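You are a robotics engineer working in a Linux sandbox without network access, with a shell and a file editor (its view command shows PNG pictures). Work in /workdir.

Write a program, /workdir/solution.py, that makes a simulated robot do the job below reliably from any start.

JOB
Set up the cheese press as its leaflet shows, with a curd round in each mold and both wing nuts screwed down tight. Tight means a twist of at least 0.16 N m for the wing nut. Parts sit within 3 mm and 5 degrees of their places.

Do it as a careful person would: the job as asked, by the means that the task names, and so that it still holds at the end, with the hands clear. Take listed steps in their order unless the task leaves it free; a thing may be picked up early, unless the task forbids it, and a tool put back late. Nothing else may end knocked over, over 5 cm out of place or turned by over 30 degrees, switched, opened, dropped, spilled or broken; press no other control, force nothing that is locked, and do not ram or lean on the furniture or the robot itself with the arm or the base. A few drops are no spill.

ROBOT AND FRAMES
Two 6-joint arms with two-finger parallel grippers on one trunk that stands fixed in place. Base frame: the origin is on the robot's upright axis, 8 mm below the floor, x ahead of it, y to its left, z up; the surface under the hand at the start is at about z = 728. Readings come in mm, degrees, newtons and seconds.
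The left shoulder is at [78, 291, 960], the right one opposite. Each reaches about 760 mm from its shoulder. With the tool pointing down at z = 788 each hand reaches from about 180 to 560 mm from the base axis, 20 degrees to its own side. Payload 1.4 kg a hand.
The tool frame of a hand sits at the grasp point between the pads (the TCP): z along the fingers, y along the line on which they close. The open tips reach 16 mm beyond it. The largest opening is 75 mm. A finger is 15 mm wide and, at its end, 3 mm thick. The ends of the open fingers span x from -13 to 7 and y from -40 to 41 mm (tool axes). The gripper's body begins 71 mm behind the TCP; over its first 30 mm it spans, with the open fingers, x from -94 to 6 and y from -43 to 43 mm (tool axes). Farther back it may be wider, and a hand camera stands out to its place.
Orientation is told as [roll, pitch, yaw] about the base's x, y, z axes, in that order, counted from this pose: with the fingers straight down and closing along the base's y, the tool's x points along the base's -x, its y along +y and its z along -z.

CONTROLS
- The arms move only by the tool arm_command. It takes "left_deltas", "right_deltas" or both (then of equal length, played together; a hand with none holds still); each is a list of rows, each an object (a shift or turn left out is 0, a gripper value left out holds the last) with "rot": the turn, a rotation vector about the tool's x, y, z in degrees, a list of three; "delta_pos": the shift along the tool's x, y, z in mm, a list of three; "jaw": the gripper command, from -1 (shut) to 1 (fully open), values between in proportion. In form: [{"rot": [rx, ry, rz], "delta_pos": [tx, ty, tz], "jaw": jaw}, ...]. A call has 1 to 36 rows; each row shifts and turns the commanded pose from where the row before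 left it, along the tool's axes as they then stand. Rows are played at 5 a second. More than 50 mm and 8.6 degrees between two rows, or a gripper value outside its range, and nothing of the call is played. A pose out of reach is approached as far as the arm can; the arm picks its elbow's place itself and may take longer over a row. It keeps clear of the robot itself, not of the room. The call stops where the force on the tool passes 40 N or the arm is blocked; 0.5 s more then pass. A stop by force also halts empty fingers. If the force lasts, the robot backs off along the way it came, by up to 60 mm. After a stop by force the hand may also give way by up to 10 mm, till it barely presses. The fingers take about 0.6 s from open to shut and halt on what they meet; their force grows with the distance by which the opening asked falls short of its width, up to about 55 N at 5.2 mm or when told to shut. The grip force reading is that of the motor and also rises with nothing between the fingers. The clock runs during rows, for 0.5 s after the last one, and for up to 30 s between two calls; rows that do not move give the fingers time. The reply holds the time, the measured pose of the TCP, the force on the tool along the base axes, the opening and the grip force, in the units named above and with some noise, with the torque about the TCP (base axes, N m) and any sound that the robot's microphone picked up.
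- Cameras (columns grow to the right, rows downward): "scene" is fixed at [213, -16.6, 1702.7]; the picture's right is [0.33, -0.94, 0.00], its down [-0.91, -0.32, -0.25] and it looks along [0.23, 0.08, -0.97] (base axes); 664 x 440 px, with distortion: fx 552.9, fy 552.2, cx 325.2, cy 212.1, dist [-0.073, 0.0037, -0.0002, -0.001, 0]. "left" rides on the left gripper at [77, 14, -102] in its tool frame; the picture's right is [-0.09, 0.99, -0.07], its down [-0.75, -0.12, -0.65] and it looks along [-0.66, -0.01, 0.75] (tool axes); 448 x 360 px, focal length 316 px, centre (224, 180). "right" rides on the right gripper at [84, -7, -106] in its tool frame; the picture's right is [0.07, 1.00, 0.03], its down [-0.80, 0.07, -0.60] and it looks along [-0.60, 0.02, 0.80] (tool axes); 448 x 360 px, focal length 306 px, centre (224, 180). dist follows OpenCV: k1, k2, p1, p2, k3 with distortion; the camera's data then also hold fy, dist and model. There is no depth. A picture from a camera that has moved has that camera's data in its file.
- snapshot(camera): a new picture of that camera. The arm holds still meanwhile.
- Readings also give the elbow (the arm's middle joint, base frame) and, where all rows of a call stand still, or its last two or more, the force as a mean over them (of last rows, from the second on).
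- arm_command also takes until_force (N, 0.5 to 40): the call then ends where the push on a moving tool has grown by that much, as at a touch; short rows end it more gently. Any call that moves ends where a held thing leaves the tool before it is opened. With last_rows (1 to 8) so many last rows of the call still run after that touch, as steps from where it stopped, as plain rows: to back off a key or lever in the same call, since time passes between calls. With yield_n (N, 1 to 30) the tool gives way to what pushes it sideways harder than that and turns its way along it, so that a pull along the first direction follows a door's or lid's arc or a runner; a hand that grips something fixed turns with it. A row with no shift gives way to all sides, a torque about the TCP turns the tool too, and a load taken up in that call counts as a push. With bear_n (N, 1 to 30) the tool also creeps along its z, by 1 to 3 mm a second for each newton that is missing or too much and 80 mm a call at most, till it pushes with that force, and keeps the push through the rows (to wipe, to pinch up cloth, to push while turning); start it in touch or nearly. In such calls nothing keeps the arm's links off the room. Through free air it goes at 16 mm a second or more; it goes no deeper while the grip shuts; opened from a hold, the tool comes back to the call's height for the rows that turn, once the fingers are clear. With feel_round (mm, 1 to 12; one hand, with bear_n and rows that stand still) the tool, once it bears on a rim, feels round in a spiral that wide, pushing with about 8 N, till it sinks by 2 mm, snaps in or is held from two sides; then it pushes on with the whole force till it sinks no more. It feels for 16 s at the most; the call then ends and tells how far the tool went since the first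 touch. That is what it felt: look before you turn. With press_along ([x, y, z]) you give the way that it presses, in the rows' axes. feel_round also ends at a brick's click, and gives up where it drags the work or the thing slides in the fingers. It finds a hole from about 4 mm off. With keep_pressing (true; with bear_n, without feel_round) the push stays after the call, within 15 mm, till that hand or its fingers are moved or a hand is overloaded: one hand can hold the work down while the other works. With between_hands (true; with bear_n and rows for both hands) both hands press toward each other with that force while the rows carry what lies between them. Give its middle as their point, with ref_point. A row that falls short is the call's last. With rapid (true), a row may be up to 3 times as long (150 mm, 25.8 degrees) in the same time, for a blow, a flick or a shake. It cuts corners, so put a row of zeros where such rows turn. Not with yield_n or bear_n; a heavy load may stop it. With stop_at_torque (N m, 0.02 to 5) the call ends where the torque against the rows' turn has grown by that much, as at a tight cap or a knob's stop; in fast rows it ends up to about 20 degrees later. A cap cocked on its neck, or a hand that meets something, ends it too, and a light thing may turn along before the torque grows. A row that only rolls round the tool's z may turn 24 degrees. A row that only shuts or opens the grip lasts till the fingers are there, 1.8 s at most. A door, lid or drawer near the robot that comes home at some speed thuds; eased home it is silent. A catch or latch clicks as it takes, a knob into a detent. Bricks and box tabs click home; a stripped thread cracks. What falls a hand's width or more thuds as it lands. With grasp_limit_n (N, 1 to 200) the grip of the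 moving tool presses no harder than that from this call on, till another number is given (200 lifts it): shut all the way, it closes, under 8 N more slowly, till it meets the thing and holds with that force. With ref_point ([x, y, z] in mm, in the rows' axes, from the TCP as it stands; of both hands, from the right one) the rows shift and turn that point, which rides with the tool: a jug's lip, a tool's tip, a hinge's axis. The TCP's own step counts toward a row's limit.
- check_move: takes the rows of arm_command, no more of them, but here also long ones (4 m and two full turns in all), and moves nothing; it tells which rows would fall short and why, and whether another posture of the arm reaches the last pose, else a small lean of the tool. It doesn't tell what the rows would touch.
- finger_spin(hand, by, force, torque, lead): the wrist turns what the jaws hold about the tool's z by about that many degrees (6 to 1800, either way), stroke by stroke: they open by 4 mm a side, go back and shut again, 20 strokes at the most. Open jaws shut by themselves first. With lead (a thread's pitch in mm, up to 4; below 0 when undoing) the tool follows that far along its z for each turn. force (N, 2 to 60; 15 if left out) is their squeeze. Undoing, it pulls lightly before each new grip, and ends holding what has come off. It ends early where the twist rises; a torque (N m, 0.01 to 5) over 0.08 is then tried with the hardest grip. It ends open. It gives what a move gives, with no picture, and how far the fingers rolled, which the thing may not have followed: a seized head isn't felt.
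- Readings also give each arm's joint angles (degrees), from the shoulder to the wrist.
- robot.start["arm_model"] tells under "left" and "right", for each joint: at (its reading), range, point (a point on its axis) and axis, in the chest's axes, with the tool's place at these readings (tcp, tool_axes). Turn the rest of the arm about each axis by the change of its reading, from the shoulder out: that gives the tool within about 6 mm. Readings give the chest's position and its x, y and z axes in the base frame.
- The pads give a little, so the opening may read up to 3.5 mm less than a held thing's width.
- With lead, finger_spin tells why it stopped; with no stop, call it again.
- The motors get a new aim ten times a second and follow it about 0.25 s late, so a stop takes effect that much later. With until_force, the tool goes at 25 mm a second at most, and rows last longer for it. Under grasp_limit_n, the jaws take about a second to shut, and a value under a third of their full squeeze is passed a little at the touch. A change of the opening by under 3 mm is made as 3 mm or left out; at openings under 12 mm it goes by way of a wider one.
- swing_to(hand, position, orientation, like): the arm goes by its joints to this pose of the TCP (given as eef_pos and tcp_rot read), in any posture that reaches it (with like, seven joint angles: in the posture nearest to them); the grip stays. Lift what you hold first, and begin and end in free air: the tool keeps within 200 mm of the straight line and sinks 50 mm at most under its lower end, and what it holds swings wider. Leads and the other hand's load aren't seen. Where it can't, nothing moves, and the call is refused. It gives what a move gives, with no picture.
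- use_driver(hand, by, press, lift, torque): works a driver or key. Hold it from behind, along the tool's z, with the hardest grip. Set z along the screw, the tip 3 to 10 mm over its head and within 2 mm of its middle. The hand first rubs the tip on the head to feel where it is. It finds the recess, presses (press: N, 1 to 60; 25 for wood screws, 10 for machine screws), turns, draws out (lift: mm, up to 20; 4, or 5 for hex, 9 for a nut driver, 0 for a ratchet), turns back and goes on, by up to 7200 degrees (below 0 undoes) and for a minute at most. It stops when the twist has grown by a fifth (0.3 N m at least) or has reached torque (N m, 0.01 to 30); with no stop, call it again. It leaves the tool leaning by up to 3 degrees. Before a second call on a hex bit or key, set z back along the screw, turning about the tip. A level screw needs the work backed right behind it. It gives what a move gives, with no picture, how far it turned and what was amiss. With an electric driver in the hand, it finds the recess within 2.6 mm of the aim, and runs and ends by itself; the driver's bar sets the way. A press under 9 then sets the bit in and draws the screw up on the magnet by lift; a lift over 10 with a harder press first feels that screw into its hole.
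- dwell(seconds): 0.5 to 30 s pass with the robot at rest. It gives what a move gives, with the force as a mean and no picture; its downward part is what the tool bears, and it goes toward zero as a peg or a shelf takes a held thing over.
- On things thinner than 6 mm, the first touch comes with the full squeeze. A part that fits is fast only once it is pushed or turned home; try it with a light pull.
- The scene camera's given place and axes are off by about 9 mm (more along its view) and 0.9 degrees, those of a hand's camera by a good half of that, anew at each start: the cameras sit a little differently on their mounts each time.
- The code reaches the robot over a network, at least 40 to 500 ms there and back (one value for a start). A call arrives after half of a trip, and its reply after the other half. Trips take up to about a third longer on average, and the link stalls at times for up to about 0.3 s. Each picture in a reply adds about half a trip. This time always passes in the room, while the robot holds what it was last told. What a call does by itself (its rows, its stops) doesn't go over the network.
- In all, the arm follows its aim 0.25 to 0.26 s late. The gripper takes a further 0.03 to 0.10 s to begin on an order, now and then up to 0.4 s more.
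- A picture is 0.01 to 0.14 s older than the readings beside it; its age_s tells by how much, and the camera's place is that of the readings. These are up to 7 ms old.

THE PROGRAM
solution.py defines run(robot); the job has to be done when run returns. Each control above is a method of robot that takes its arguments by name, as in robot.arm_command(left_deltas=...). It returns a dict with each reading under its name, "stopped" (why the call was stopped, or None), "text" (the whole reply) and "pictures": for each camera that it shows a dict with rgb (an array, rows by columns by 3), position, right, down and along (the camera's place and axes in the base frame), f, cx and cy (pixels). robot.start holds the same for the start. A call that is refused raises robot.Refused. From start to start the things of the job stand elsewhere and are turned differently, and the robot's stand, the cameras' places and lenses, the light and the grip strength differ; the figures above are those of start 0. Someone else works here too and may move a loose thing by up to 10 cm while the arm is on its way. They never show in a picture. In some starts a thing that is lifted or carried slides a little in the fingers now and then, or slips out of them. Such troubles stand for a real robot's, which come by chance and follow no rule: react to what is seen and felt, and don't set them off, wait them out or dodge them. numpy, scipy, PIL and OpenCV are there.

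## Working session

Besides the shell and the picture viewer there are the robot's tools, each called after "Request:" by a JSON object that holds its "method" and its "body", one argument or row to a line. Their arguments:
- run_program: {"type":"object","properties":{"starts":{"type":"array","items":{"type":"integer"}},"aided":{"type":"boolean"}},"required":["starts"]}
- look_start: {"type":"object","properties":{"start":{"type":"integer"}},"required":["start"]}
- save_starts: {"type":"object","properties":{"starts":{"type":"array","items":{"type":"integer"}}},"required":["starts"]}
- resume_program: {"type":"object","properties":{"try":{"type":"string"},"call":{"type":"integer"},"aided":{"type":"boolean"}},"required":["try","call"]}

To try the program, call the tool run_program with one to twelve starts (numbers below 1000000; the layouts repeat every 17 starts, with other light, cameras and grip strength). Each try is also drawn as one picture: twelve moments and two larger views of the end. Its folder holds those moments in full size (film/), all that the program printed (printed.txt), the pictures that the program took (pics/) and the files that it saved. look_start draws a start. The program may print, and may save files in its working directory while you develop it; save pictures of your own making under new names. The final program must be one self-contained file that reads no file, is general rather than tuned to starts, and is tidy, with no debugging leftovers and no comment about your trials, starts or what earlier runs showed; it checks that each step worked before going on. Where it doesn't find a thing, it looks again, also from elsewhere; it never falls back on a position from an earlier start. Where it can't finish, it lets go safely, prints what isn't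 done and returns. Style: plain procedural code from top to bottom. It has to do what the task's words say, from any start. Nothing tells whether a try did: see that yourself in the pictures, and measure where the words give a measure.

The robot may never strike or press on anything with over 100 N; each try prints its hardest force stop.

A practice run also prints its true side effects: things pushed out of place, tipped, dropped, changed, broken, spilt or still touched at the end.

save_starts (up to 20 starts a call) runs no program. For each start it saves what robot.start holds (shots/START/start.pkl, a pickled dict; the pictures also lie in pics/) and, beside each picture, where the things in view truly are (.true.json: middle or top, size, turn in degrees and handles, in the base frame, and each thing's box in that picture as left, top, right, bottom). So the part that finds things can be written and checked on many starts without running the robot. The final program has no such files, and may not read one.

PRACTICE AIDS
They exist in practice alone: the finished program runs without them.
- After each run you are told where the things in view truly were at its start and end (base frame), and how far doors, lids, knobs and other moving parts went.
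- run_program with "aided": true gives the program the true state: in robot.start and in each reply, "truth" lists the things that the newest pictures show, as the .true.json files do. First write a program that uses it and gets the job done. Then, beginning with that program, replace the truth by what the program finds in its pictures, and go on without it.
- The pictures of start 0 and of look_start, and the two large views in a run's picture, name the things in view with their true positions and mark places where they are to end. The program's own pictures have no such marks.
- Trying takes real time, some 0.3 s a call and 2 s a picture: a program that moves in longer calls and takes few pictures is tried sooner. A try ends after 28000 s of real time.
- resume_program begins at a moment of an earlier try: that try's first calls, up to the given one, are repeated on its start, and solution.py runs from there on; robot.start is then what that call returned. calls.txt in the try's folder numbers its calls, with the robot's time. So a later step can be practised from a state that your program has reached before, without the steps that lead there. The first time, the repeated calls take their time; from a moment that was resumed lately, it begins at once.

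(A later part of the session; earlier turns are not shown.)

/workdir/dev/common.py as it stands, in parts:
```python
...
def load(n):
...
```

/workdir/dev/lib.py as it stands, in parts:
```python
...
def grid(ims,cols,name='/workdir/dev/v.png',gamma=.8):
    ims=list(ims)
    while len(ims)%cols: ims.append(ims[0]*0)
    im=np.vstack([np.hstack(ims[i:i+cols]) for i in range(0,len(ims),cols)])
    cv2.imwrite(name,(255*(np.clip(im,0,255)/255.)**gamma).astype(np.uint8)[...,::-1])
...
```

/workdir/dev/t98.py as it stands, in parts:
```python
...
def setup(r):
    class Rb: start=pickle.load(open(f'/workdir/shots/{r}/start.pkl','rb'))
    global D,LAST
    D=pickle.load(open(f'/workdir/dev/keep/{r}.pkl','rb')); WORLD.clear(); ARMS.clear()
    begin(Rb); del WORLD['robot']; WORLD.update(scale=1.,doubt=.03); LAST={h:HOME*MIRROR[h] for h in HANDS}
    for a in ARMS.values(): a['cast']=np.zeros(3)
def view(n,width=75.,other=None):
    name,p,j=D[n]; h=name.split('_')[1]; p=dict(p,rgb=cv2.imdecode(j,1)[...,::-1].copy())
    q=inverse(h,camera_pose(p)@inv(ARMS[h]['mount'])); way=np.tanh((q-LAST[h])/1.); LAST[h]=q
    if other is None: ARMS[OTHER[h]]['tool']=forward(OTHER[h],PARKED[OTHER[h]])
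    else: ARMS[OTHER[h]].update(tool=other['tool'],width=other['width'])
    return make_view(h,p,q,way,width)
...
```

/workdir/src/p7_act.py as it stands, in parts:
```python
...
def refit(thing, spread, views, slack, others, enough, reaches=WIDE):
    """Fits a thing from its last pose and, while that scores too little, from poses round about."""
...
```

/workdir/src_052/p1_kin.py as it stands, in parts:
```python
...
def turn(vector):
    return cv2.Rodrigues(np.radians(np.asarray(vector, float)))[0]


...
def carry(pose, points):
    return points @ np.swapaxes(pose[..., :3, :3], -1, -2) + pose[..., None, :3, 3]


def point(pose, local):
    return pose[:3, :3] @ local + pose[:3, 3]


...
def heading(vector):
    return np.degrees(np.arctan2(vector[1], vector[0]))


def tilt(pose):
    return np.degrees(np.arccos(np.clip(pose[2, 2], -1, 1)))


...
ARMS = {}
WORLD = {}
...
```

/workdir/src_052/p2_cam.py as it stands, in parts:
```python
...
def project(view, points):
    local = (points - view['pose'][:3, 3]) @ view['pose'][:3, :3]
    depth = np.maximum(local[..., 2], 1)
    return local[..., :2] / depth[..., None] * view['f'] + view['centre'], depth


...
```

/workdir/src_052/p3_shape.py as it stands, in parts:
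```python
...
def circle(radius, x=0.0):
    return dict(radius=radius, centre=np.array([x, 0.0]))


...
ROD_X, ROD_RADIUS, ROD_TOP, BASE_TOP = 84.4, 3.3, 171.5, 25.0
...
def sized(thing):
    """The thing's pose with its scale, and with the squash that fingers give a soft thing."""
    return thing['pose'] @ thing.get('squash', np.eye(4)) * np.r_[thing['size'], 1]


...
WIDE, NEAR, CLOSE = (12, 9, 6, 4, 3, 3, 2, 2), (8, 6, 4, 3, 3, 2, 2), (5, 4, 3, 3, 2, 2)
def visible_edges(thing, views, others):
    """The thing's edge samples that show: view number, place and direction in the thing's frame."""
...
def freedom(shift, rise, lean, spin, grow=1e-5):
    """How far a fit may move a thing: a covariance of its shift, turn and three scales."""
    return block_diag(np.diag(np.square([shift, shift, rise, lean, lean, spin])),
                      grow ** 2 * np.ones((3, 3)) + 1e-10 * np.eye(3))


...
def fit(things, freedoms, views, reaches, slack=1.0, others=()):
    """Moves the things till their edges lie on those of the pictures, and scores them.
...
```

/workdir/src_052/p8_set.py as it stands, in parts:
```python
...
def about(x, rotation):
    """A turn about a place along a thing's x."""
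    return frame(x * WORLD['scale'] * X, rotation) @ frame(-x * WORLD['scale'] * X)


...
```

View /workdir/dev/v.png

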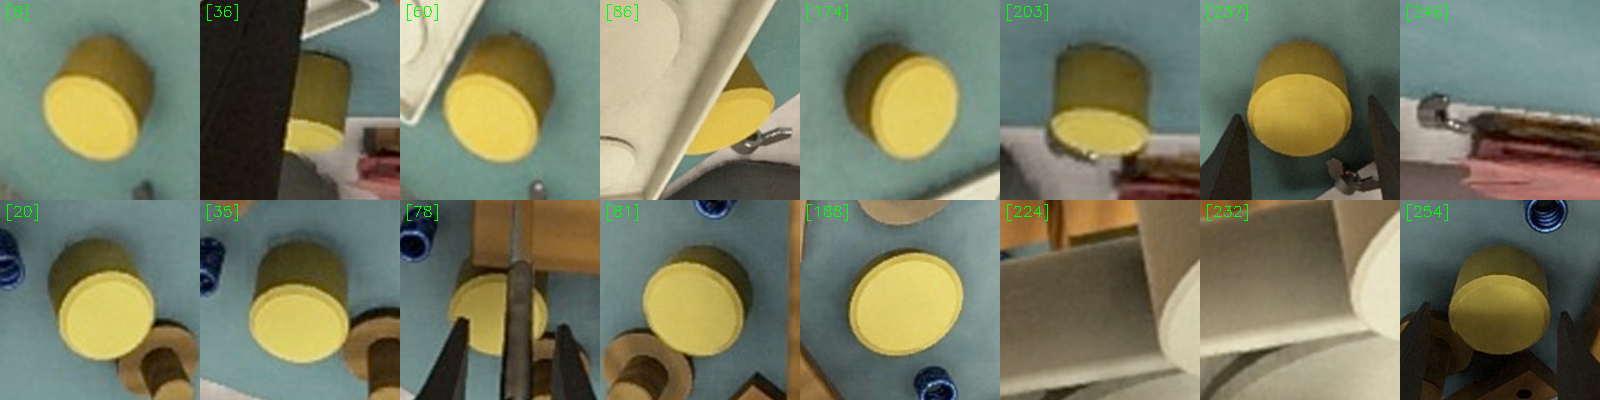

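```bash
cd /workdir/dev; cat > t104.py <<'E'
from t98 import *
r=sys.argv[1]
setup(r); A,W=pickle.load(open(f'cache/u{r}.pkl','rb')); ARMS.update(A); WORLD.update(W)
D=sys.modules['t98'].D
b=WORLD['things'][0]; ims=[]
seq={'232':[(43,),(44,),(46,45),(47,48)],'235':[(44,),(45,),(47,46),(48,49)]}[r]
v0=view(seq[0][0],20); refit(b,freedom(3,2,.5,3),[v0],.3,[],.6)
hold=inv(v0['tool'])@b['pose']; x=np.copysign(ROD_X,point(inv(hold),0*Z)[0]); print('hold',inv(hold)[:3,3],inv(hold)[:3,2],inv(hold)[:3,1],b['score'])
for k,ns in enumerate(seq):
    v=view(ns[0],(20,6,6,75)[k]); vs=[v]+[view(n,75,v) for n in ns[1:]]
    t0=dict(b,pose=v['tool']@hold); res=[]
    for a in range(-180,180,10):
        t=dict(t0,pose=t0['pose']@about(x,turn(Z*a))); fit([t],[freedom(4,4,4,5)],vs,WIDE,[.2,1.5][:len(vs)]); res.append((t['score'],a,t))
    res.sort(key=lambda e:-e[0]); t=res[0][2]
    print(ns,'tool',v['tool'][:3,3],v['tool'][:3,2],'| assumed',t0['pose'][:3,3],'%.0f'%heading(t0['pose'][:3,0]),'| seen',t['pose'][:3,3],'%.0f tilt %.1f'%(heading(t['pose'][:3,0]),tilt(t['pose'])),[('%.2f'%s,a) for s,a,_ in res[:5]],t['shown'],'at 0: %.2f'%[s for s,a,_ in res if a==0][0])
    for w in (vs+vs)[:2]:
        im=w['rgb'].copy(); w=dict(w,pose=w['fitted'])
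        for tt,c in((t0,(0,255,0)),(t,(255,0,0))):
            n,l,_=visible_edges(tt,[w],[])
            for p in project(w,carry(sized(tt),l))[0]: cv2.circle(im,(int(p[0]),int(p[1])),1,c,-1)
        ims.append(im)
grid(ims,4,f'/workdir/dev/v{r}.png')
E
python t104.py 232; python t104.py 235; python -c "
import cv2,numpy as np
cv2.imwrite('v.png',np.vstack([cv2.imread('v232.png'),cv2.imread('v235.png')]))"
```

```text
hold [-90.33   5.01 119.82] [ 0.38 -0.66 -0.65] [ 0.86  0.5  -0.01] 0.6113738350177355
(43,) tool [553.44 -59.14 846.92] [ 0.62 -0.43 -0.66] | assumed [634.98 -24.04 725.83] 26 | seen [635.03 -24.14 725.76] 26 tilt 0.9 [('0.61', 0), ('0.46', -180), ('0.45', 130), ('0.43', 120), ('0.42', 140)] [203] at 0: 0.61
(44,) tool [545.59 -50.99 881.13] [ 0.63 -0.43 -0.65] | assumed [629.54 -15.5  761.81] 26 | seen [498.95  15.27 762.38] 126 tilt 0.5 [('0.45', 100), ('0.39', 40), ('0.39', 110), ('0.38', 160), ('0.38', 90)] [62] at 0: 0.22
(46, 45) tool [412.56 -98.98 894.57] [ 0.73  0.47 -0.5 ] | assumed [430.65   3.56 786.4 ] 93 | seen [ 411.46 -166.87  769.65] -103 tilt 11.2 [('0.26', 160), ('0.22', -20), ('0.20', -160), ('0.20', -150), ('0.20', -110)] [ 59 204] at 0: 0.13
(47, 48) tool [ 410.82 -104.75  869.95] [ 0.71  0.43 -0.56] | assumed [425.02  -9.   755.17] 92 | seen [ 468.64 -170.28  756.45] -51 tilt 2.5 [('0.28', -150), ('0.27', -140), ('0.26', -180), ('0.24', 170), ('0.24', 140)] [ 84 196] at 0: 0.15
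hold [ 87.59  -0.14 123.56] [-0.38 -0.66 -0.64] [ 0.86 -0.5   0.  ] 0.695548536660147
(44,) tool [570.07  78.4  858.22] [ 0.59  0.48 -0.65] | assumed [649.56  46.97 733.19] 159 | seen [649.73  47.07 733.26] 159 tilt 1.2 [('0.71', 0), ('0.61', -180), ('0.60', -130), ('0.60', -110), ('0.60', -140)] [136] at 0: 0.71
(45,) tool [564.2   63.83 891.54] [ 0.61  0.47 -0.64] | assumed [649.58  29.85 771.15] 159 | seen [504.38   8.55 767.71] 40 tilt 1.5 [('0.47', -120), ('0.47', -160), ('0.47', -110), ('0.46', -140), ('0.45', -130)] [26] at 0: 0.22
(47, 46) tool [410.79  95.65 891.32] [ 0.57 -0.57 -0.59] | assumed [393.39  -0.5  775.61] 78 | seen [429.75 168.67 763.44] -101 tilt 3.9 [('0.29', -180), ('0.26', 170), ('0.26', 160), ('0.24', -160), ('0.22', -140)] [ 30 132] at 0: 0.19
(48, 49) tool [410.6  110.49 882.76] [ 0.51 -0.44 -0.74] | assumed [382.04  33.29 755.63] 80 | seen [428.57 196.05 761.71] -106 tilt 4.7 [('0.34', 170), ('0.30', 160), ('0.29', -160), ('0.29', -180), ('0.29', 60)] [ 51 137] at 0: 0.18
```

View /workdir/dev/v.png

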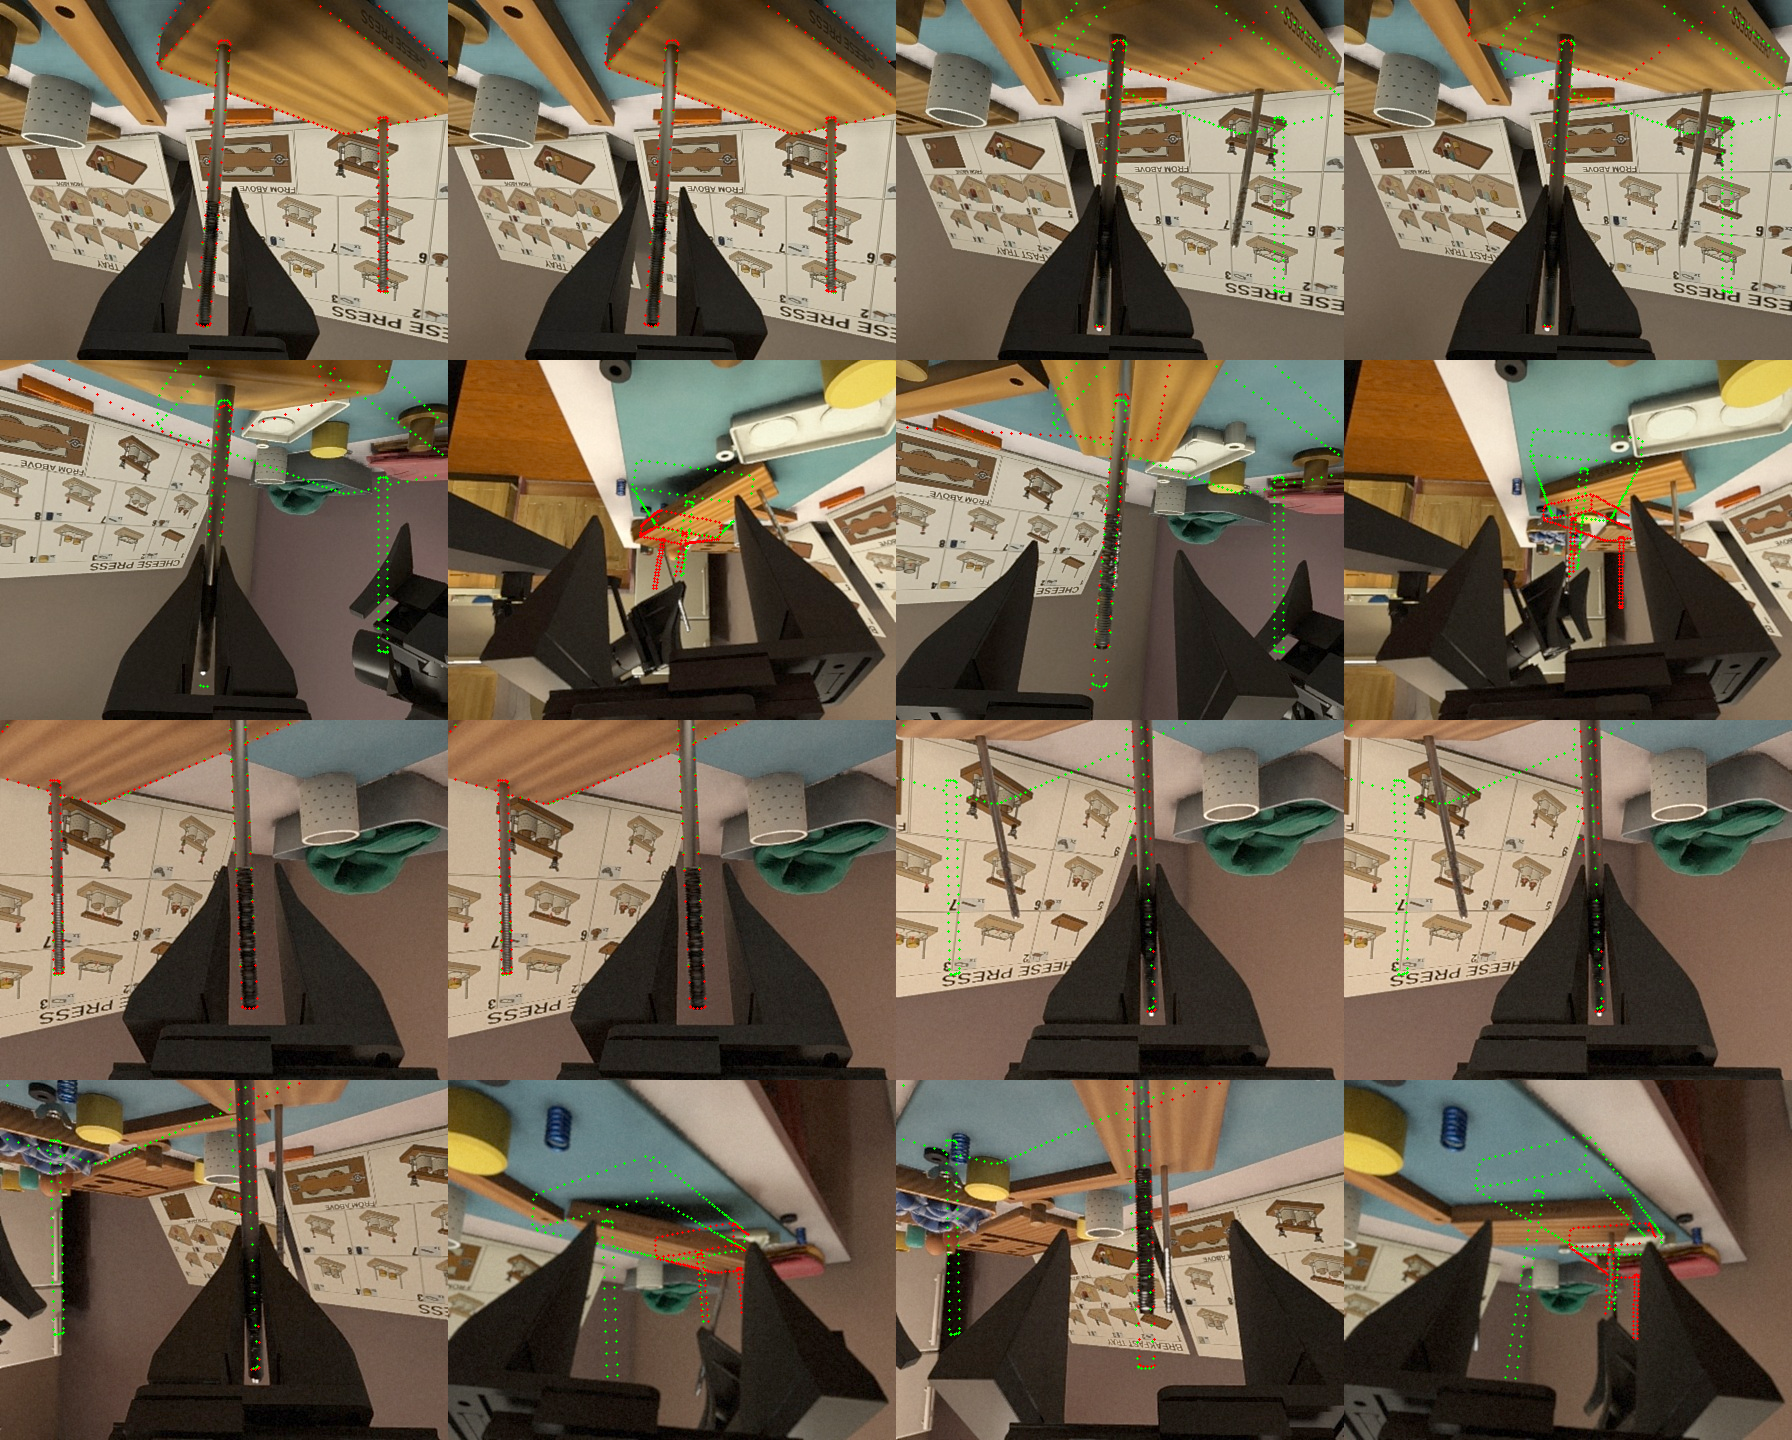

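```bash
cd /workdir/dev; grep -n "HANDLES" ../src/p6_plan.py | head; sed -n '/^def grip_on/,/^def symmetries/p' ../src/p6_plan.py | head -120
```

```text
179:HANDLES = {
203:    for (place, depth, rotation, width, handicap), pitch, skew in itertools.product(HANDLES[kind], pitches, skews):
def grip_on(place, depth, rotation):
    """A tool pose in a thing's frame that has a place between the fingers, depth mm past the TCP."""
    return frame(place, rotation @ DOWN) @ frame([-np.interp(depth, [0, 13], [-2, 2]), 0, -depth])


# Where each kind is held: place, depth between the fingers, turn of the hand, width, handicap.
HANDLES = {
    'base': [((ROD_X, 0, z), -2, turn(Z * spin), 2 * ROD_RADIUS, 3 * abs(np.cos(np.radians(spin))))
             for z in (110, 150) for spin in range(0, 360, 30)],
    'pan': [((x, 36.2, 10), 11, turn(Z * spin), 3, abs(x) / 8) for x in range(-32, 33, 8) for spin in (0, 180)],
    'bar': [((x, 0, 10), 8, turn(0 * Z), 30.6, abs(x) / 8) for x in range(-36, 37, 12)],
    'curd': [((0, 0, 22), depth, turn(0 * Z), 46, depth / 3) for depth in (6, 12)],
    'mold': [((0, 0, z), 6, turn(0 * Z), 55.7, (46 - z) / 7) for z in (46, 32)],
    'follower': [((0, 0, 32), 7, turn(0 * Z), 22, 0)],
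    'spring': [((0, 0, z), depth, turn(0 * Z), 17, depth / 2) for z, depth in ((15, 8), (15, 12))],
    'washer': [((0, 0, 5.2), 12.5, turn(0 * Z), 24, 0)],
    'nut': [((0, 0, 14.4), 8, turn(Z * 90), WING_SPAN, 0), ((0, 0, 5.5), 12.5, turn(0 * Z), 15.5, 3),
            *[((0, 0, 5.8), 12, turn(X * 90) @ turn(Z * spin), OVER_HUB, 0) for spin in (0, 180)]]}
STEEPEST = {'pan': 30, 'bar': 40, 'washer': 50, 'nut': 50, 'base': 80}


def grips(thing):
    """The ways to hold a thing: the tool's pose in its frame, the width held, and a handicap.

    For a thing that is awkward to get at, skewed copies of them are added.
    """
    kind = thing['kind']
    steepest, scale = STEEPEST.get(kind, 110), WORLD['scale']
    skews = [np.zeros(6), *np.random.default_rng(0).uniform(-1, 1, (24 * thing['awkward'], 6))]
    pitches, found = range(-steepest, steepest + 1, 5 if steepest == 50 else 10), []
    for (place, depth, rotation, width, handicap), pitch, skew in itertools.product(HANDLES[kind], pitches, skews):
        askew = turn(Y * pitch) @ turn(skew[:3] * [14, 5, 4 if width == WING_SPAN else 14])
        grip = grip_on(np.array(place) * scale, depth, rotation @ askew) @ frame(skew[3:] * [2, 0, 2])
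        found.append((grip, width * scale, handicap + abs(pitch) / (30 if kind == 'base' else 10) + 3 * norm(skew)))
    return [np.array(column) for column in zip(*found)]


def symmetries(thing):
```

```bash
cd /workdir/runs; for d in $(ls -d 0[3-5]*); do f=$d/log.txt; [ -f $f ] && grep -qE "take base" $f && { echo "== $d"; grep -E "take base|grip base|moved base" $f | cut -c1-150 | head -4; }; done 2>/dev/null | tail -125
```

```text
== 039_start175
[101 183s] take base [634.9 30.9 818.6] tilt 1 left 55 -5.4 [0.09 -0.63 -0.77] 
[110 196s] grip base [1.0 -1.4 0.0] [0.54 0.71 -0.59] [0.77] [61]
[115 213s] grip base [-0.43 -0.61 0.68] [0.36 -0.27 -0.06] [0.82 0.53] [61 186]
[124 223s] moved base [-0.75 0.52 0.40] [0.37 0.36 0.47] [0.81 0.55] [66 232]
== 039_start176
[75 144s] take base [575.3 -91.7 816.9] tilt 1 right 362 -5.3 [-0.06 0.50 -0.86] 
[87 163s] grip base [19.3 -0.7 -13.0] [3.1 6.8 4.6] [0.76] [56]
[92 180s] grip base [8.8 2.6 20.8] [2.5 -5.2 4.7] [0.80 0.48] [50 211]
[97 190s] grip base [0.30 -0.04 0.08] [0.14 -0.21 0.16] [0.83] [55]
== 039_start177
[101 184s] take base [606.9 -8.1 819.1] tilt 0 right 259 -4.9 [0.63 0.11 -0.76] 
[113 203s] grip base [0.2 -3.5 1.9] [1.2 -0.2 -0.6] [0.76] [65]
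[118 219s] grip base [0.29 -0.81 0.57] [0.26 -0.34 -0.11] [0.85 0.54] [66 197]
[130 236s] moved base [0.1 -2.1 0.1] [-0.23 0.11 0.28] [0.67 0.55] [34 230]
== 043_start184
[98 200s] take base [651.3 46.0 817.5] tilt 1 right 156 -5.6 [0.27 0.71 -0.64] 
[109 217s] grip base [0.0 2.2 0.7] [-0.94 0.62 0.91] [0.85] [60]
[114 236s] grip base [-0.25 0.31 0.90] [-0.28 -0.10 -0.11] [0.82 0.57] [60 152]
[128 257s] moved base [-8.6 3.9 0.4] [0.0 0.1 -6.2] [0.35 0.70] [43 176]
== 043_start185
[244 453s] take base [501.1 -7.5 820.6] tilt 0 left 363 -4.2 [0.34 -0.07 -0.94] 
[255 498s] grip base [0.41 0.76 0.37] [-0.47 -0.05 -0.21] [0.78] [96]
[259 511s] grip base [-0.18 0.70 -0.26] [-0.13 -0.12 -0.36] [0.79 0.60] [98 161]
[268 523s] moved base [-0.6 1.4 -0.3] [-0.01 0.15 0.56] [0.75 0.54] [135 216]
== 043_start187
[75 144s] take base [454.8 -6.9 827.6] tilt 0 left 364 -4.1 [0.17 -0.02 -0.98] 
[86 160s] grip base [0.3 2.3 1.5] [-0.91 -0.09 0.14] [0.76] [76]
[90 172s] grip base [0.04 0.86 0.14] [-0.18 -0.09 -0.06] [0.83 0.52] [76 180]
[100 185s] moved base [-0.7 1.7 0.5] [-0.13 0.02 -0.01] [0.74 0.61] [116 214]
== 043_start191
[173 310s] take base [564.3 112.2 804.1] tilt 0 left 363 -4.2 [0.34 -0.03 -0.94] 
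[185 328s] grip base [0.6 2.0 0.7] [-0.79 0.27 0.37] [0.76] [95]
[190 344s] grip base [-0.03 -0.02 -0.21] [-0.21 -0.43 0.08] [0.74 0.59] [95 173]
[199 354s] moved base [-0.38 -0.34 0.29] [-0.18 0.10 -0.26] [0.77 0.59] [127 209]
== 043_start194
[99 217s] take base [606.3 -6.4 821.8] tilt 0 right 259 -5.0 [0.64 0.11 -0.76] 
[109 238s] grip base [0.9 -2.5 1.4] [0.65 -0.24 -0.60] [0.83] [60]
[113 251s] grip base [-6.9 -0.3 5.8] [2.1 -1.4 2.4] [0.82 0.52] [68 217]
[123 268s] moved base [-2.7 -0.3 0.7] [0.04 0.27 0.55] [0.75 0.61] [60 248]
== 043_start196
[118 221s] take base [634.1 -161.4 806.6] tilt 1 left 52 -6.1 [0.14 -0.93 -0.35] 
[130 244s] grip base [0.4 0.6 1.3] [3.2 1.4 0.2] [0.59] [56]
[135 264s] grip base [-7.9 3.9 18.3] [0.5 -9.5 1.9] [0.32 0.18] [63 206]
[145 282s] moved base [1.9 1.2 -0.2] [0.0 -0.3 2.0] [0.40 0.19] [39 233]
== 044_start197
[120 210s] take base [645.5 -47.3 815.4] tilt 0 right 55 -5.4 [0.53 -0.36 -0.77] 
[129 223s] grip base [-0.06 0.58 -0.31] [1.9 2.6 2.9] [0.38] [63]
[134 237s] grip base [2.9 -0.7 16.5] [5.2 1.1 5.9] [0.28 0.41] [96 167]
[139 245s] grip base [25.4 -3.1 8.1] [5.0 9.4 3.3] [0.62] [113]
== 044_start200
[96 179s] take base [554.8 -26.4 817.7] tilt 1 right 362 -5.2 [-0.06 0.50 -0.86] 
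[106 196s] grip base [-0.1 1.5 0.5] [-0.52 0.16 0.30] [0.80] [79]
[111 213s] grip base [-0.17 -0.53 -0.15] [0.14 0.40 -0.08] [0.75 0.62] [80 225]
[122 228s] moved base [0.4 1.7 0.6] [0.11 0.01 -0.45] [0.75 0.62] [78 241]
== 044_start203
[180 314s] take base [533.0 100.5 815.0] tilt 0 left 363 -4.3 [0.34 0.05 -0.94] 
[189 328s] grip base [-0.2 1.6 0.7] [-0.63 0.03 -0.03] [0.82] [69]
[193 339s] grip base [3.1 0.5 1.7] [-0.38 0.64 -0.20] [0.75 0.50] [67 222]
[206 358s] moved base [2.5 3.2 0.1] [0.25 -0.25 -0.25] [0.75 0.58] [73 246]
== 044_start204
[75 138s] take base [455.7 -6.6 827.0] tilt 0 left 364 -4.1 [0.17 -0.02 -0.98] 
[86 153s] grip base [-0.1 2.0 1.9] [-0.85 -0.37 0.12] [0.79] [105]
[90 164s] grip base [0.07 0.48 -0.34] [-0.26 -0.13 -0.16] [0.85 0.62] [103 219]
[102 178s] moved base [0.35 -0.79 0.01] [0.14 -0.06 -0.30] [0.74 0.66] [127 244]
== 044_start211
[111 251s] take base [604.1 -7.1 821.5] tilt 0 right 259 -4.9 [0.64 0.11 -0.76] 
[121 272s] grip base [2.2 -2.4 -0.0] [0.3 0.3 -1.0] [0.80] [37]
[126 287s] grip base [-0.4 -3.1 3.2] [1.8 -0.5 -0.2] [0.80 0.47] [41 199]
[137 310s] grip base [14.9 -1.2 14.9] [-0.29 -0.25 -0.56] [0.74] [20]
== 044_start213
[119 197s] take base [634.2 -162.1 806.6] tilt 1 left 52 -6.1 [0.14 -0.93 -0.35] 
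[131 217s] grip base [-5.1 -0.6 0.9] [-5.7 -6.3 -2.3] [0.62] [54]
[136 235s] grip base [12.0 -3.1 7.0] [-3.1 -4.3 -3.0] [0.52 0.41] [54 204]
[146 249s] moved base [10.4 0.3 1.6] [0.7 0.2 3.7] [0.37 0.60] [26 201]
== 045_start205
[118 204s] take base [630.8 53.8 802.6] tilt 0 left 361 -5.0 [0.65 0.03 -0.76] 
[128 217s] grip base [1.6 4.4 1.4] [-1.2 0.1 1.1] [0.88] [58]
[132 228s] grip base [-0.50 0.99 0.88] [-0.44 -0.25 0.10] [0.85 0.51] [60 182]
[142 240s] moved base [-2.3 1.6 0.2] [0.44 -0.35 -0.39] [0.76 0.58] [50 225]
== 045_start206
[144 253s] take base [619.3 36.6 811.7] tilt 0 left 361 -4.9 [0.63 -0.11 -0.76] 
[156 273s] grip base [0.3 2.2 1.1] [-0.50 -0.16 0.59] [0.74] [91]
[160 285s] grip base [4.4 0.4 0.9] [0.05 0.64 0.44] [0.73 0.52] [82 219]
[171 300s] moved base [-0.2 -1.7 0.2] [0.3 -0.4 -2.0] [0.73 0.60] [74 249]
== 045_start207
[98 196s] take base [506.8 44.6 813.4] tilt 0 left 364 -4.2 [0.16 0.07 -0.99] 
[110 216s] grip base [0.6 2.7 3.6] [-1.1 -0.0 -0.2] [0.64] [154]
[114 225s] grip base [-0.07 0.23 0.20] [-0.15 0.15 0.16] [0.66 0.53] [154 173]
[124 237s] moved base [0.1 2.2 0.5] [-0.05 -0.08 0.02] [0.67 0.56] [194 226]
== 045_start209
[101 204s] take base [635.2 30.4 817.3] tilt 1 left 55 -5.4 [0.09 -0.64 -0.77] 
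[111 221s] grip base [0.7 -1.8 1.3] [0.99 0.35 -0.44] [0.79] [61]
[116 238s] grip base [-0.15 -0.17 -0.19] [-0.23 -0.03 -0.10] [0.79 0.60] [61 205]
[125 251s] moved base [-0.4 -1.5 0.7] [0.24 0.06 -0.47] [0.82 0.56] [78 225]
== 045_start210
[75 140s] take base [574.5 -91.3 817.9] tilt 1 right 362 -5.4 [-0.06 0.50 -0.87] 
[85 157s] grip base [0.2 1.6 0.8] [-0.62 0.17 0.29] [0.82] [73]
[90 176s] grip base [0.02 0.61 -0.17] [0.09 -0.11 0.13] [0.77 0.49] [72 226]
[100 189s] moved base [-0.4 2.6 0.7] [0.15 -0.12 -0.41] [0.73 0.59] [79 229]
== 045_start212
[98 163s] take base [524.4 -15.5 818.7] tilt 0 right 261 -4.5 [0.33 -0.09 -0.94] 
[110 180s] grip base [-0.1 -2.1 0.5] [0.77 0.23 -0.21] [0.73] [88]
[114 189s] grip base [0.00 -0.48 -0.20] [0.06 0.26 -0.03] [0.78 0.46] [90 170]
[124 200s] moved base [0.0 -2.5 0.3] [-0.00 -0.36 0.58] [0.69 0.66] [118 228]
== 051_start227
[75 152s] take base [575.1 -91.6 817.4] tilt 1 right 362 -5.3 [-0.06 0.50 -0.87] 
[85 171s] grip base [0.6 2.4 1.3] [-1.0 0.0 0.4] [0.77] [50]
[90 188s] grip base [0.04 -0.20 -0.39] [0.05 -0.07 -0.04] [0.80 0.56] [50 208]
[100 201s] moved base [0.95 0.77 0.57] [0.28 -0.16 -0.99] [0.59 0.57] [36 236]
== 051_start230
[117 193s] take base [634.2 -162.0 805.5] tilt 1 right 277 -6.7 [0.30 -0.39 -0.87] 
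[127 206s] grip base [17.0 20.6 -16.6] [-10.1 1.4 -8.1] [0.47] [48]
[132 223s] grip base [9.9 -12.7 5.8] [5.5 3.8 -1.2] [0.64 0.51] [44 205]
[143 239s] moved base [0.63 0.24 0.43] [-0.3 0.0 2.8] [0.64 0.62] [31 222]
== 051_start247
[119 210s] take base [634.8 -161.1 806.1] tilt 1 right 276 -6.7 [0.39 -0.50 -0.77] 
[128 224s] grip base [23.7 -11.6 2.6] [9.1 12.5 9.1] [0.45] [122]
[132 228s] grip base [2.2 -3.9 -1.8] [2.2 2.3 1.0] [0.67] [124]
[136 238s] grip base [23.0 -3.0 -13.5] [1.8 11.5 0.6] [0.62 0.48] [90 191]
== 051_start264
[119 214s] take base [633.9 -160.1 807.2] tilt 1 right 276 -6.7 [0.39 -0.50 -0.77] 
[130 230s] grip base [17.0 -0.6 -5.2] [-0.3 6.8 0.3] [0.38] [125]
[135 248s] grip base [27.5 0.7 -16.5] [-2.0 8.5 -3.0] [0.42 0.61] [107 189]
[146 266s] moved base [-12.9 -1.5 -0.0] [-0.6 0.8 8.1] [0.63 0.63] [32 207]
```

Request:
{"method": "save_starts", "body": {
  "starts": [232]
}}

```text
start 232: the simulator could not run this start; take another
```

```bash
cd /workdir/dev; cmp ../solution.py final_052.py && echo same; cat build.py; ls *.py | tr '\n' ' '; tail -3 ../runs/052_start233/calls.txt; sed -n 1,178p ../src/p6_plan.py
```

```text
same
# usage: build.py [dev files] [from=run_start:ck] [upto=n]
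import glob,sys,re
o=dict(a.split('=') for a in sys.argv[1:] if '=' in a); X=[a for a in sys.argv[1:] if '=' not in a]
src=''.join(open(f).read() for f in sorted(glob.glob('/workdir/src/p*.py')))
R=None
if 'from' in o:
    d,c=o['from'].split(':'); d=sorted(glob.glob('/workdir/runs/*'+d+'*'))[-1]; R=f'{d}/ck{c}.pkl'
    print(d,re.findall(r'ck%s=\d+'%c,open(d+'/log.txt').read()))
if X: src+=f'RESUME={R!r}; UPTO={o.get("upto",26)}; MISHAPS={o.get("mis",3)}\n'
for x in X: src+=open(f'/workdir/dev/{x}.py').read()+'\n\n'
src=src.rstrip('\n')+'\n'
compile(src,'solution.py','exec'); open('/workdir/solution.py','w').write(src); print(src.count('\n'),'lines')
ba.py ba2.py ba3.py build.py ck.py cmp.py common.py dims.py dims2.py dry.py e.py e1.py e10.py e11.py e12.py e13.py e14.py e15.py e16.py e17.py e18.py e19.py e2.py e20.py e20b.py e21.py e22.py e3.py e51.py e52.py e53.py e54.py e55.py e56.py e57.py e58.py e59.py e60.py e9.py ed.py final.py final_046.py final_050.py final_052.py kin.py lib.py logf.py mg.py mg2.py mks.py mont.py pic.py probe.py rec.py rp.py sh.py sm.py t1.py t10.py t100.py t101.py t102.py t103.py t104.py t11.py t12.py t13.py t14.py t15.py t16.py t17.py t18.py t19.py t2.py t20.py t21.py t22.py t23.py t3.py t30.py t31.py t32.py t33.py t34.py t35.py t36.py t37.py t4.py t40.py t41.py t42.py t43.py t44.py t45.py t46.py t47.py t48.py t49.py t5.py t50.py t51.py t52.py t53.py t54.py t55.py t56.py t57.py t6.py t60.py t61.py t62.py t63.py t64.py t65.py t66.py t67.py t68.py t69.py t7.py t70.py t71.py t72.py t73.py t74.py t75.py t8.py t80.py t81.py t82.py t83.py t84.py t85.py t86.py t9.py t90.py t91.py t92.py t93.py t94.py t95.py t96.py t97.py t98.py t99.py tr.py x1.py x10.py x2.py x3.py x4.py x5.py x6.py x7.py x8.py x9.py zm.py 1084 2028.9 s arm_command
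1085 2032.2 s arm_command
1086 2033.6 s arm_command
# ---------------------------------------------------------------- planning ways and grips

# Balls that cover an arm with some room to spare: link, place on it, radius.
ARM_BALLS = [*[(1, (0, 0, z), 55) for z in (190, 264)], *[(2, (x, 0, 55), 48) for x in (40, 95, 150, 200, 245)],
             *[(3, (x, 0, -74), 42) for x in (0, 35, 65)], (3, (30, 0, -35), 42),
             *[(6, (-44, 0, z), 37) for z in (-100, -125, -150)],
             *[(6, (x, y, -74), 17) for x in np.linspace(-83, -9, 5) for y in np.linspace(-38, 38, 5)],
             *[(6, (x, 0, -125), 16) for x in (0, 20, 40, 60)]]
CAMERA_RADIUS = 20
WIDEST = 475


def finger_balls(opening):
    balls = []
    for z in (14.7, 11, 6, 0, -8, -18, -30, -43, -54):
        least, most, _, back = (np.interp(-z, -FINGER[:, 0], column) for column in FINGER.T[1:])
        count = 2 + int((most - least - back) / max(0.7 * back, 5))
        balls += [(x, side * (opening + back) / 2, z, back / 2) for side in (1, -1)
                  for x in np.linspace(least + back / 2, most - back / 2, count)]
    return np.array(balls)


def arm_balls(hand, postures, opening, loaded=True):
    """The places (posture, ball, xyz) and radii of balls that cover an arm and what it holds."""
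    arm, links = ARMS[hand], chain(hand, postures, foot_error(hand))
    on_tool = [finger_balls(opening), [[*point(mount(hand), -13 * Z), CAMERA_RADIUS]]]
    if loaded and arm['held']:
        skin = carry(arm['hold'], SHAPES[arm['held']['kind']]['skin'] * arm['held']['size'])
        on_tool.append(np.c_[skin, np.zeros(len(skin))])
    on_tool = np.vstack(on_tool)
    places = [carry(links[link], np.array([place], float)) for link, place, _ in ARM_BALLS]
    return (np.concatenate([carry(links[6], on_tool[:, :3]), *places], -2),
            np.r_[on_tool[:, 3], [radius for _, _, radius in ARM_BALLS]])


def map_clutter(bare):
    """A cautious guess at the height of whatever stands beside and behind the board."""
    board, points = WORLD['board'], at_height(PLAN, ground(PLAN) + 10)
    ahead = board['pose'][:2, 1] * np.sign(board['pose'][0, 1])
    behind = (PLAN - board['pose'][:2, 3]) @ ahead > -169 * board['size'][1]
    clutter = ndimage.binary_opening((bare < 0.15) & (off_board(PLAN) > 5) & behind, iterations=2)
    for thing in WORLD['things']:
        clutter &= distance(thing, points) > 25
    breadth = ndimage.maximum_filter(ndimage.distance_transform_edt(clutter), 25) * CELL
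    WORLD['clutter'] = np.maximum(clutter * np.minimum(1.5 * breadth, 60), behind * (off_board(PLAN) - 130))
    WORLD['to_clutter'] = ndimage.distance_transform_edt(WORLD['clutter'] < 25) * CELL


def on_map(name, points):
    cells = np.clip(((points[..., :2] - PLAN[0, 0]) / CELL).astype(int), 0, np.array(PLAN.shape[:2]) - 1)
    return WORLD[name][cells[..., 0], cells[..., 1]]


def clearance(hand, postures, opening, things, loaded=True):
    """The least gap between the arm and its surroundings in each posture.

    Not loaded, it rates grips: the fingers may then graze the ground, and an idle other arm counts as parked.
    """
    arm, other = ARMS[hand], ARMS[OTHER[hand]]
    points, radii = arm_balls(hand, postures, opening, loaded)
    above = points[..., 2] - WORLD['board']['pose'][2, 3]
    clutter = on_map('clutter', points)
    as_read = forward(hand, postures + arm['angles'] - arm['posture']) @ inv(tool_at(hand, postures))
    x, y, z = np.moveaxis(carry(as_read, points), -1, 0)
    gaps = np.min([np.where(clutter > 0, above + BOARD_THICKNESS - clutter, 99), WIDEST - abs(y),
                   np.hypot(np.maximum(x - PLATE_FRONT, 0), z - np.clip(z, PLATE_LOW, PLATE_HIGH))
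                   + 8 * (radii == CAMERA_RADIUS),
                   np.maximum(np.hypot(x - 60, abs(y) - 300) - 60, abs(z - 920) - 70),
                   np.hypot(x + 40, np.maximum(abs(y) - 40, 0)) - 85], 0)
    for thing in things:
        near = norm(points - middle(thing), axis=-1) < SHAPES[thing['kind']]['reach'] + radii + 30
        gaps[near] = np.minimum(gaps[near], distance(thing, points[near]))
    for posture in (other['posture'], *other['ahead']) if loaded or other['held'] else [PARKED[OTHER[hand]]]:
        places, sizes = arm_balls(OTHER[hand], posture, other['width'])
        near = ((points > places.min(0) - 110) & (points < places.max(0) + 110)).all(-1)
        gaps[near] = np.minimum(gaps[near], (cdist(points[near], places) - sizes).min(1))
    heights, beside = np.array([above, above + BOARD_THICKNESS]) - radii, off_board(points) - radii - 1
    over_board, over_table = heights if loaded else 2.5 * heights + 3.5
    return np.min([gaps - radii, np.max([over_board, beside, 0.4 * beside], 0), over_table], (0, 2))


def joint_room(postures):
    """How many degrees the joint nearest to its limit has left; below zero if out of reach."""
    room = np.minimum(postures - LOWEST, HIGHEST - postures).min(-1)
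    return np.nan_to_num(np.minimum(room, (postures[..., 2] + 66) / 2), nan=-99)


def room(hand, postures):
    return joint_room(postures - ARMS[hand]['calibration'][:6])


def lying_about(but=None):
    return [thing for thing in WORLD['things']
            if thing is not but and all(thing is not arm['held'] for arm in ARMS.values())]


def straight(hand, start, goal, step):
    """The postures that take the tool from one pose to another along a straight line."""
    shift, rotation = goal[:3, 3] - start[:3, 3], turn_of(goal[:3, :3] @ start[:3, :3].T)
    count = 1 + int(max(norm(shift), 3 * norm(rotation)) / step)
    return posture_for(hand, np.array([frame(start[:3, 3] + shift * part, turn(rotation * part) @ start[:3, :3])
                                       for part in np.linspace(0, 1, count + 1)[1:]]))


def ways_to(hand, goal):
    """Lists of postures that lead to a goal: level ones for a loaded hand, then many by length."""
    arm, chance = ARMS[hand], np.random.default_rng(0)
    start, ways = arm['posture'], [[]]
    for _ in range(400):
        marks = np.sort(chance.choice([0, 0, 0.2, 0.5, 0.8, 1, 1], chance.integers(1, 4)))
        stops = start + np.outer(marks, goal - start)
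        inward, upward, aside = chance.random((3, len(stops), 1)) ** 1.5
        stops += (HOME - stops) * ([0, 1, 1, 1, 0.5, 0] * inward + [0.6, 0, 0, 0, 0, 0] * aside ** 3)
        stops -= upward * [0, 40, 0, 0, 0, 0]
        if room(hand, stops).min() > 0 and stops[:, 1].min() > -35:
            ways.append(list(np.repeat(stops, 2, 0)))
    ways.sort(key=lambda way: sum(norm(step * [1, 1, 1, 0.7, 0.5, 0.3]) + 3
                                  for step in np.diff([start, *way, goal], axis=0)))
    ends = arm['tool'], tool_at(hand, goal)
    for rise in (140, 100, 70, 45, 20, 0) if arm['held'] else ():
        up, over = (shifted(end, Z * (max(ends[0][2, 3], ends[1][2, 3]) + rise - end[2, 3])) for end in ends)
        way = np.vstack([straight(hand, a, b, 30) for a, b in ((ends[0], up), (up, over), (over, ends[1]))])
        if room(hand, way).min() > 0 and abs(np.diff(way, axis=0)).max() < 30:
            ways.insert(0, list(way))
    return ways


def free_way(hand, goal):
    """The first way to a posture that keeps well clear of everything, or else the clearest; None if all are blocked."""
    arm, best, best_gap = ARMS[hand], None, -np.inf
    for way in ways_to(hand, goal):
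        postures = np.vstack([arm['posture'], subdivide(hand, [arm['posture'], *way, goal], 20)])
        gaps = clearance(hand, postures, max(arm['width'], arm['opening']), lying_about())
        gone = 0.3 * np.r_[0, norm(np.diff(tool_at(hand, postures)[:, :3, 3], axis=0), axis=1).cumsum()]
        wanted = np.minimum(np.minimum(gaps[0] + gone, gaps[-1] + gone[-1] - gone) - 5, 22)
        needed = np.minimum(np.minimum(wanted, gaps[0] + gone / 10 - 5), 3)
        if (gaps - wanted).min() > best_gap and (gaps > needed).all():
            best, best_gap = [*way, goal], (gaps - wanted).min()
        if best_gap >= 0:
            break
    return best


def travel(hand, *goals, rest=2):
    """Goes to the first of the postures to which there is a free way."""
    arm = ARMS[hand]
    if arm['adrift'] and not arm['held']:
        restart_command(hand)
    way = next(filter(None, (free_way(hand, goal) for goal in goals if np.isfinite(goal).all())), None)
    if not way:
        raise RuntimeError(f'no free way for the {hand} arm')
    step = 44 if not arm['held'] else 14 if arm['held']['kind'] == 'base' else 32
    stopped = follow(hand, way, step, rest)
    if stopped and (stopped != 'out of reach' or abs(arm['posture'] - way[-1]).max() > 8):
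        raise RuntimeError(f'the {hand} arm was stopped: {stopped}')


def within_reach(hand, tool):
    """A pose of the tool, turned by a few degrees if the arm does not reach it otherwise."""
    leans = sorted(itertools.product(range(-9, 10, 3), repeat=3), key=norm)
    tools = tool @ [frame(rotation=turn(lean)) for lean in leans]
    reached = room(hand, posture_for(hand, tools)) > -2
    if not reached.any():
        raise RuntimeError(f'the {hand} arm does not reach')
    return tools[reached.argmax()]


def slide(hand, tool, step=12, **options):
    postures = straight(hand, ARMS[hand]['tool'], within_reach(hand, tool), 0.9 * step)
    return follow(hand, postures[np.isfinite(postures).all(1)], step * 2, **options)


def grip_on(place, depth, rotation):
    """A tool pose in a thing's frame that has a place between the fingers, depth mm past the TCP."""
    return frame(place, rotation @ DOWN) @ frame([-np.interp(depth, [0, 13], [-2, 2]), 0, -depth])


# Where each kind is held: place, depth between the fingers, turn of the hand, width, handicap.
```

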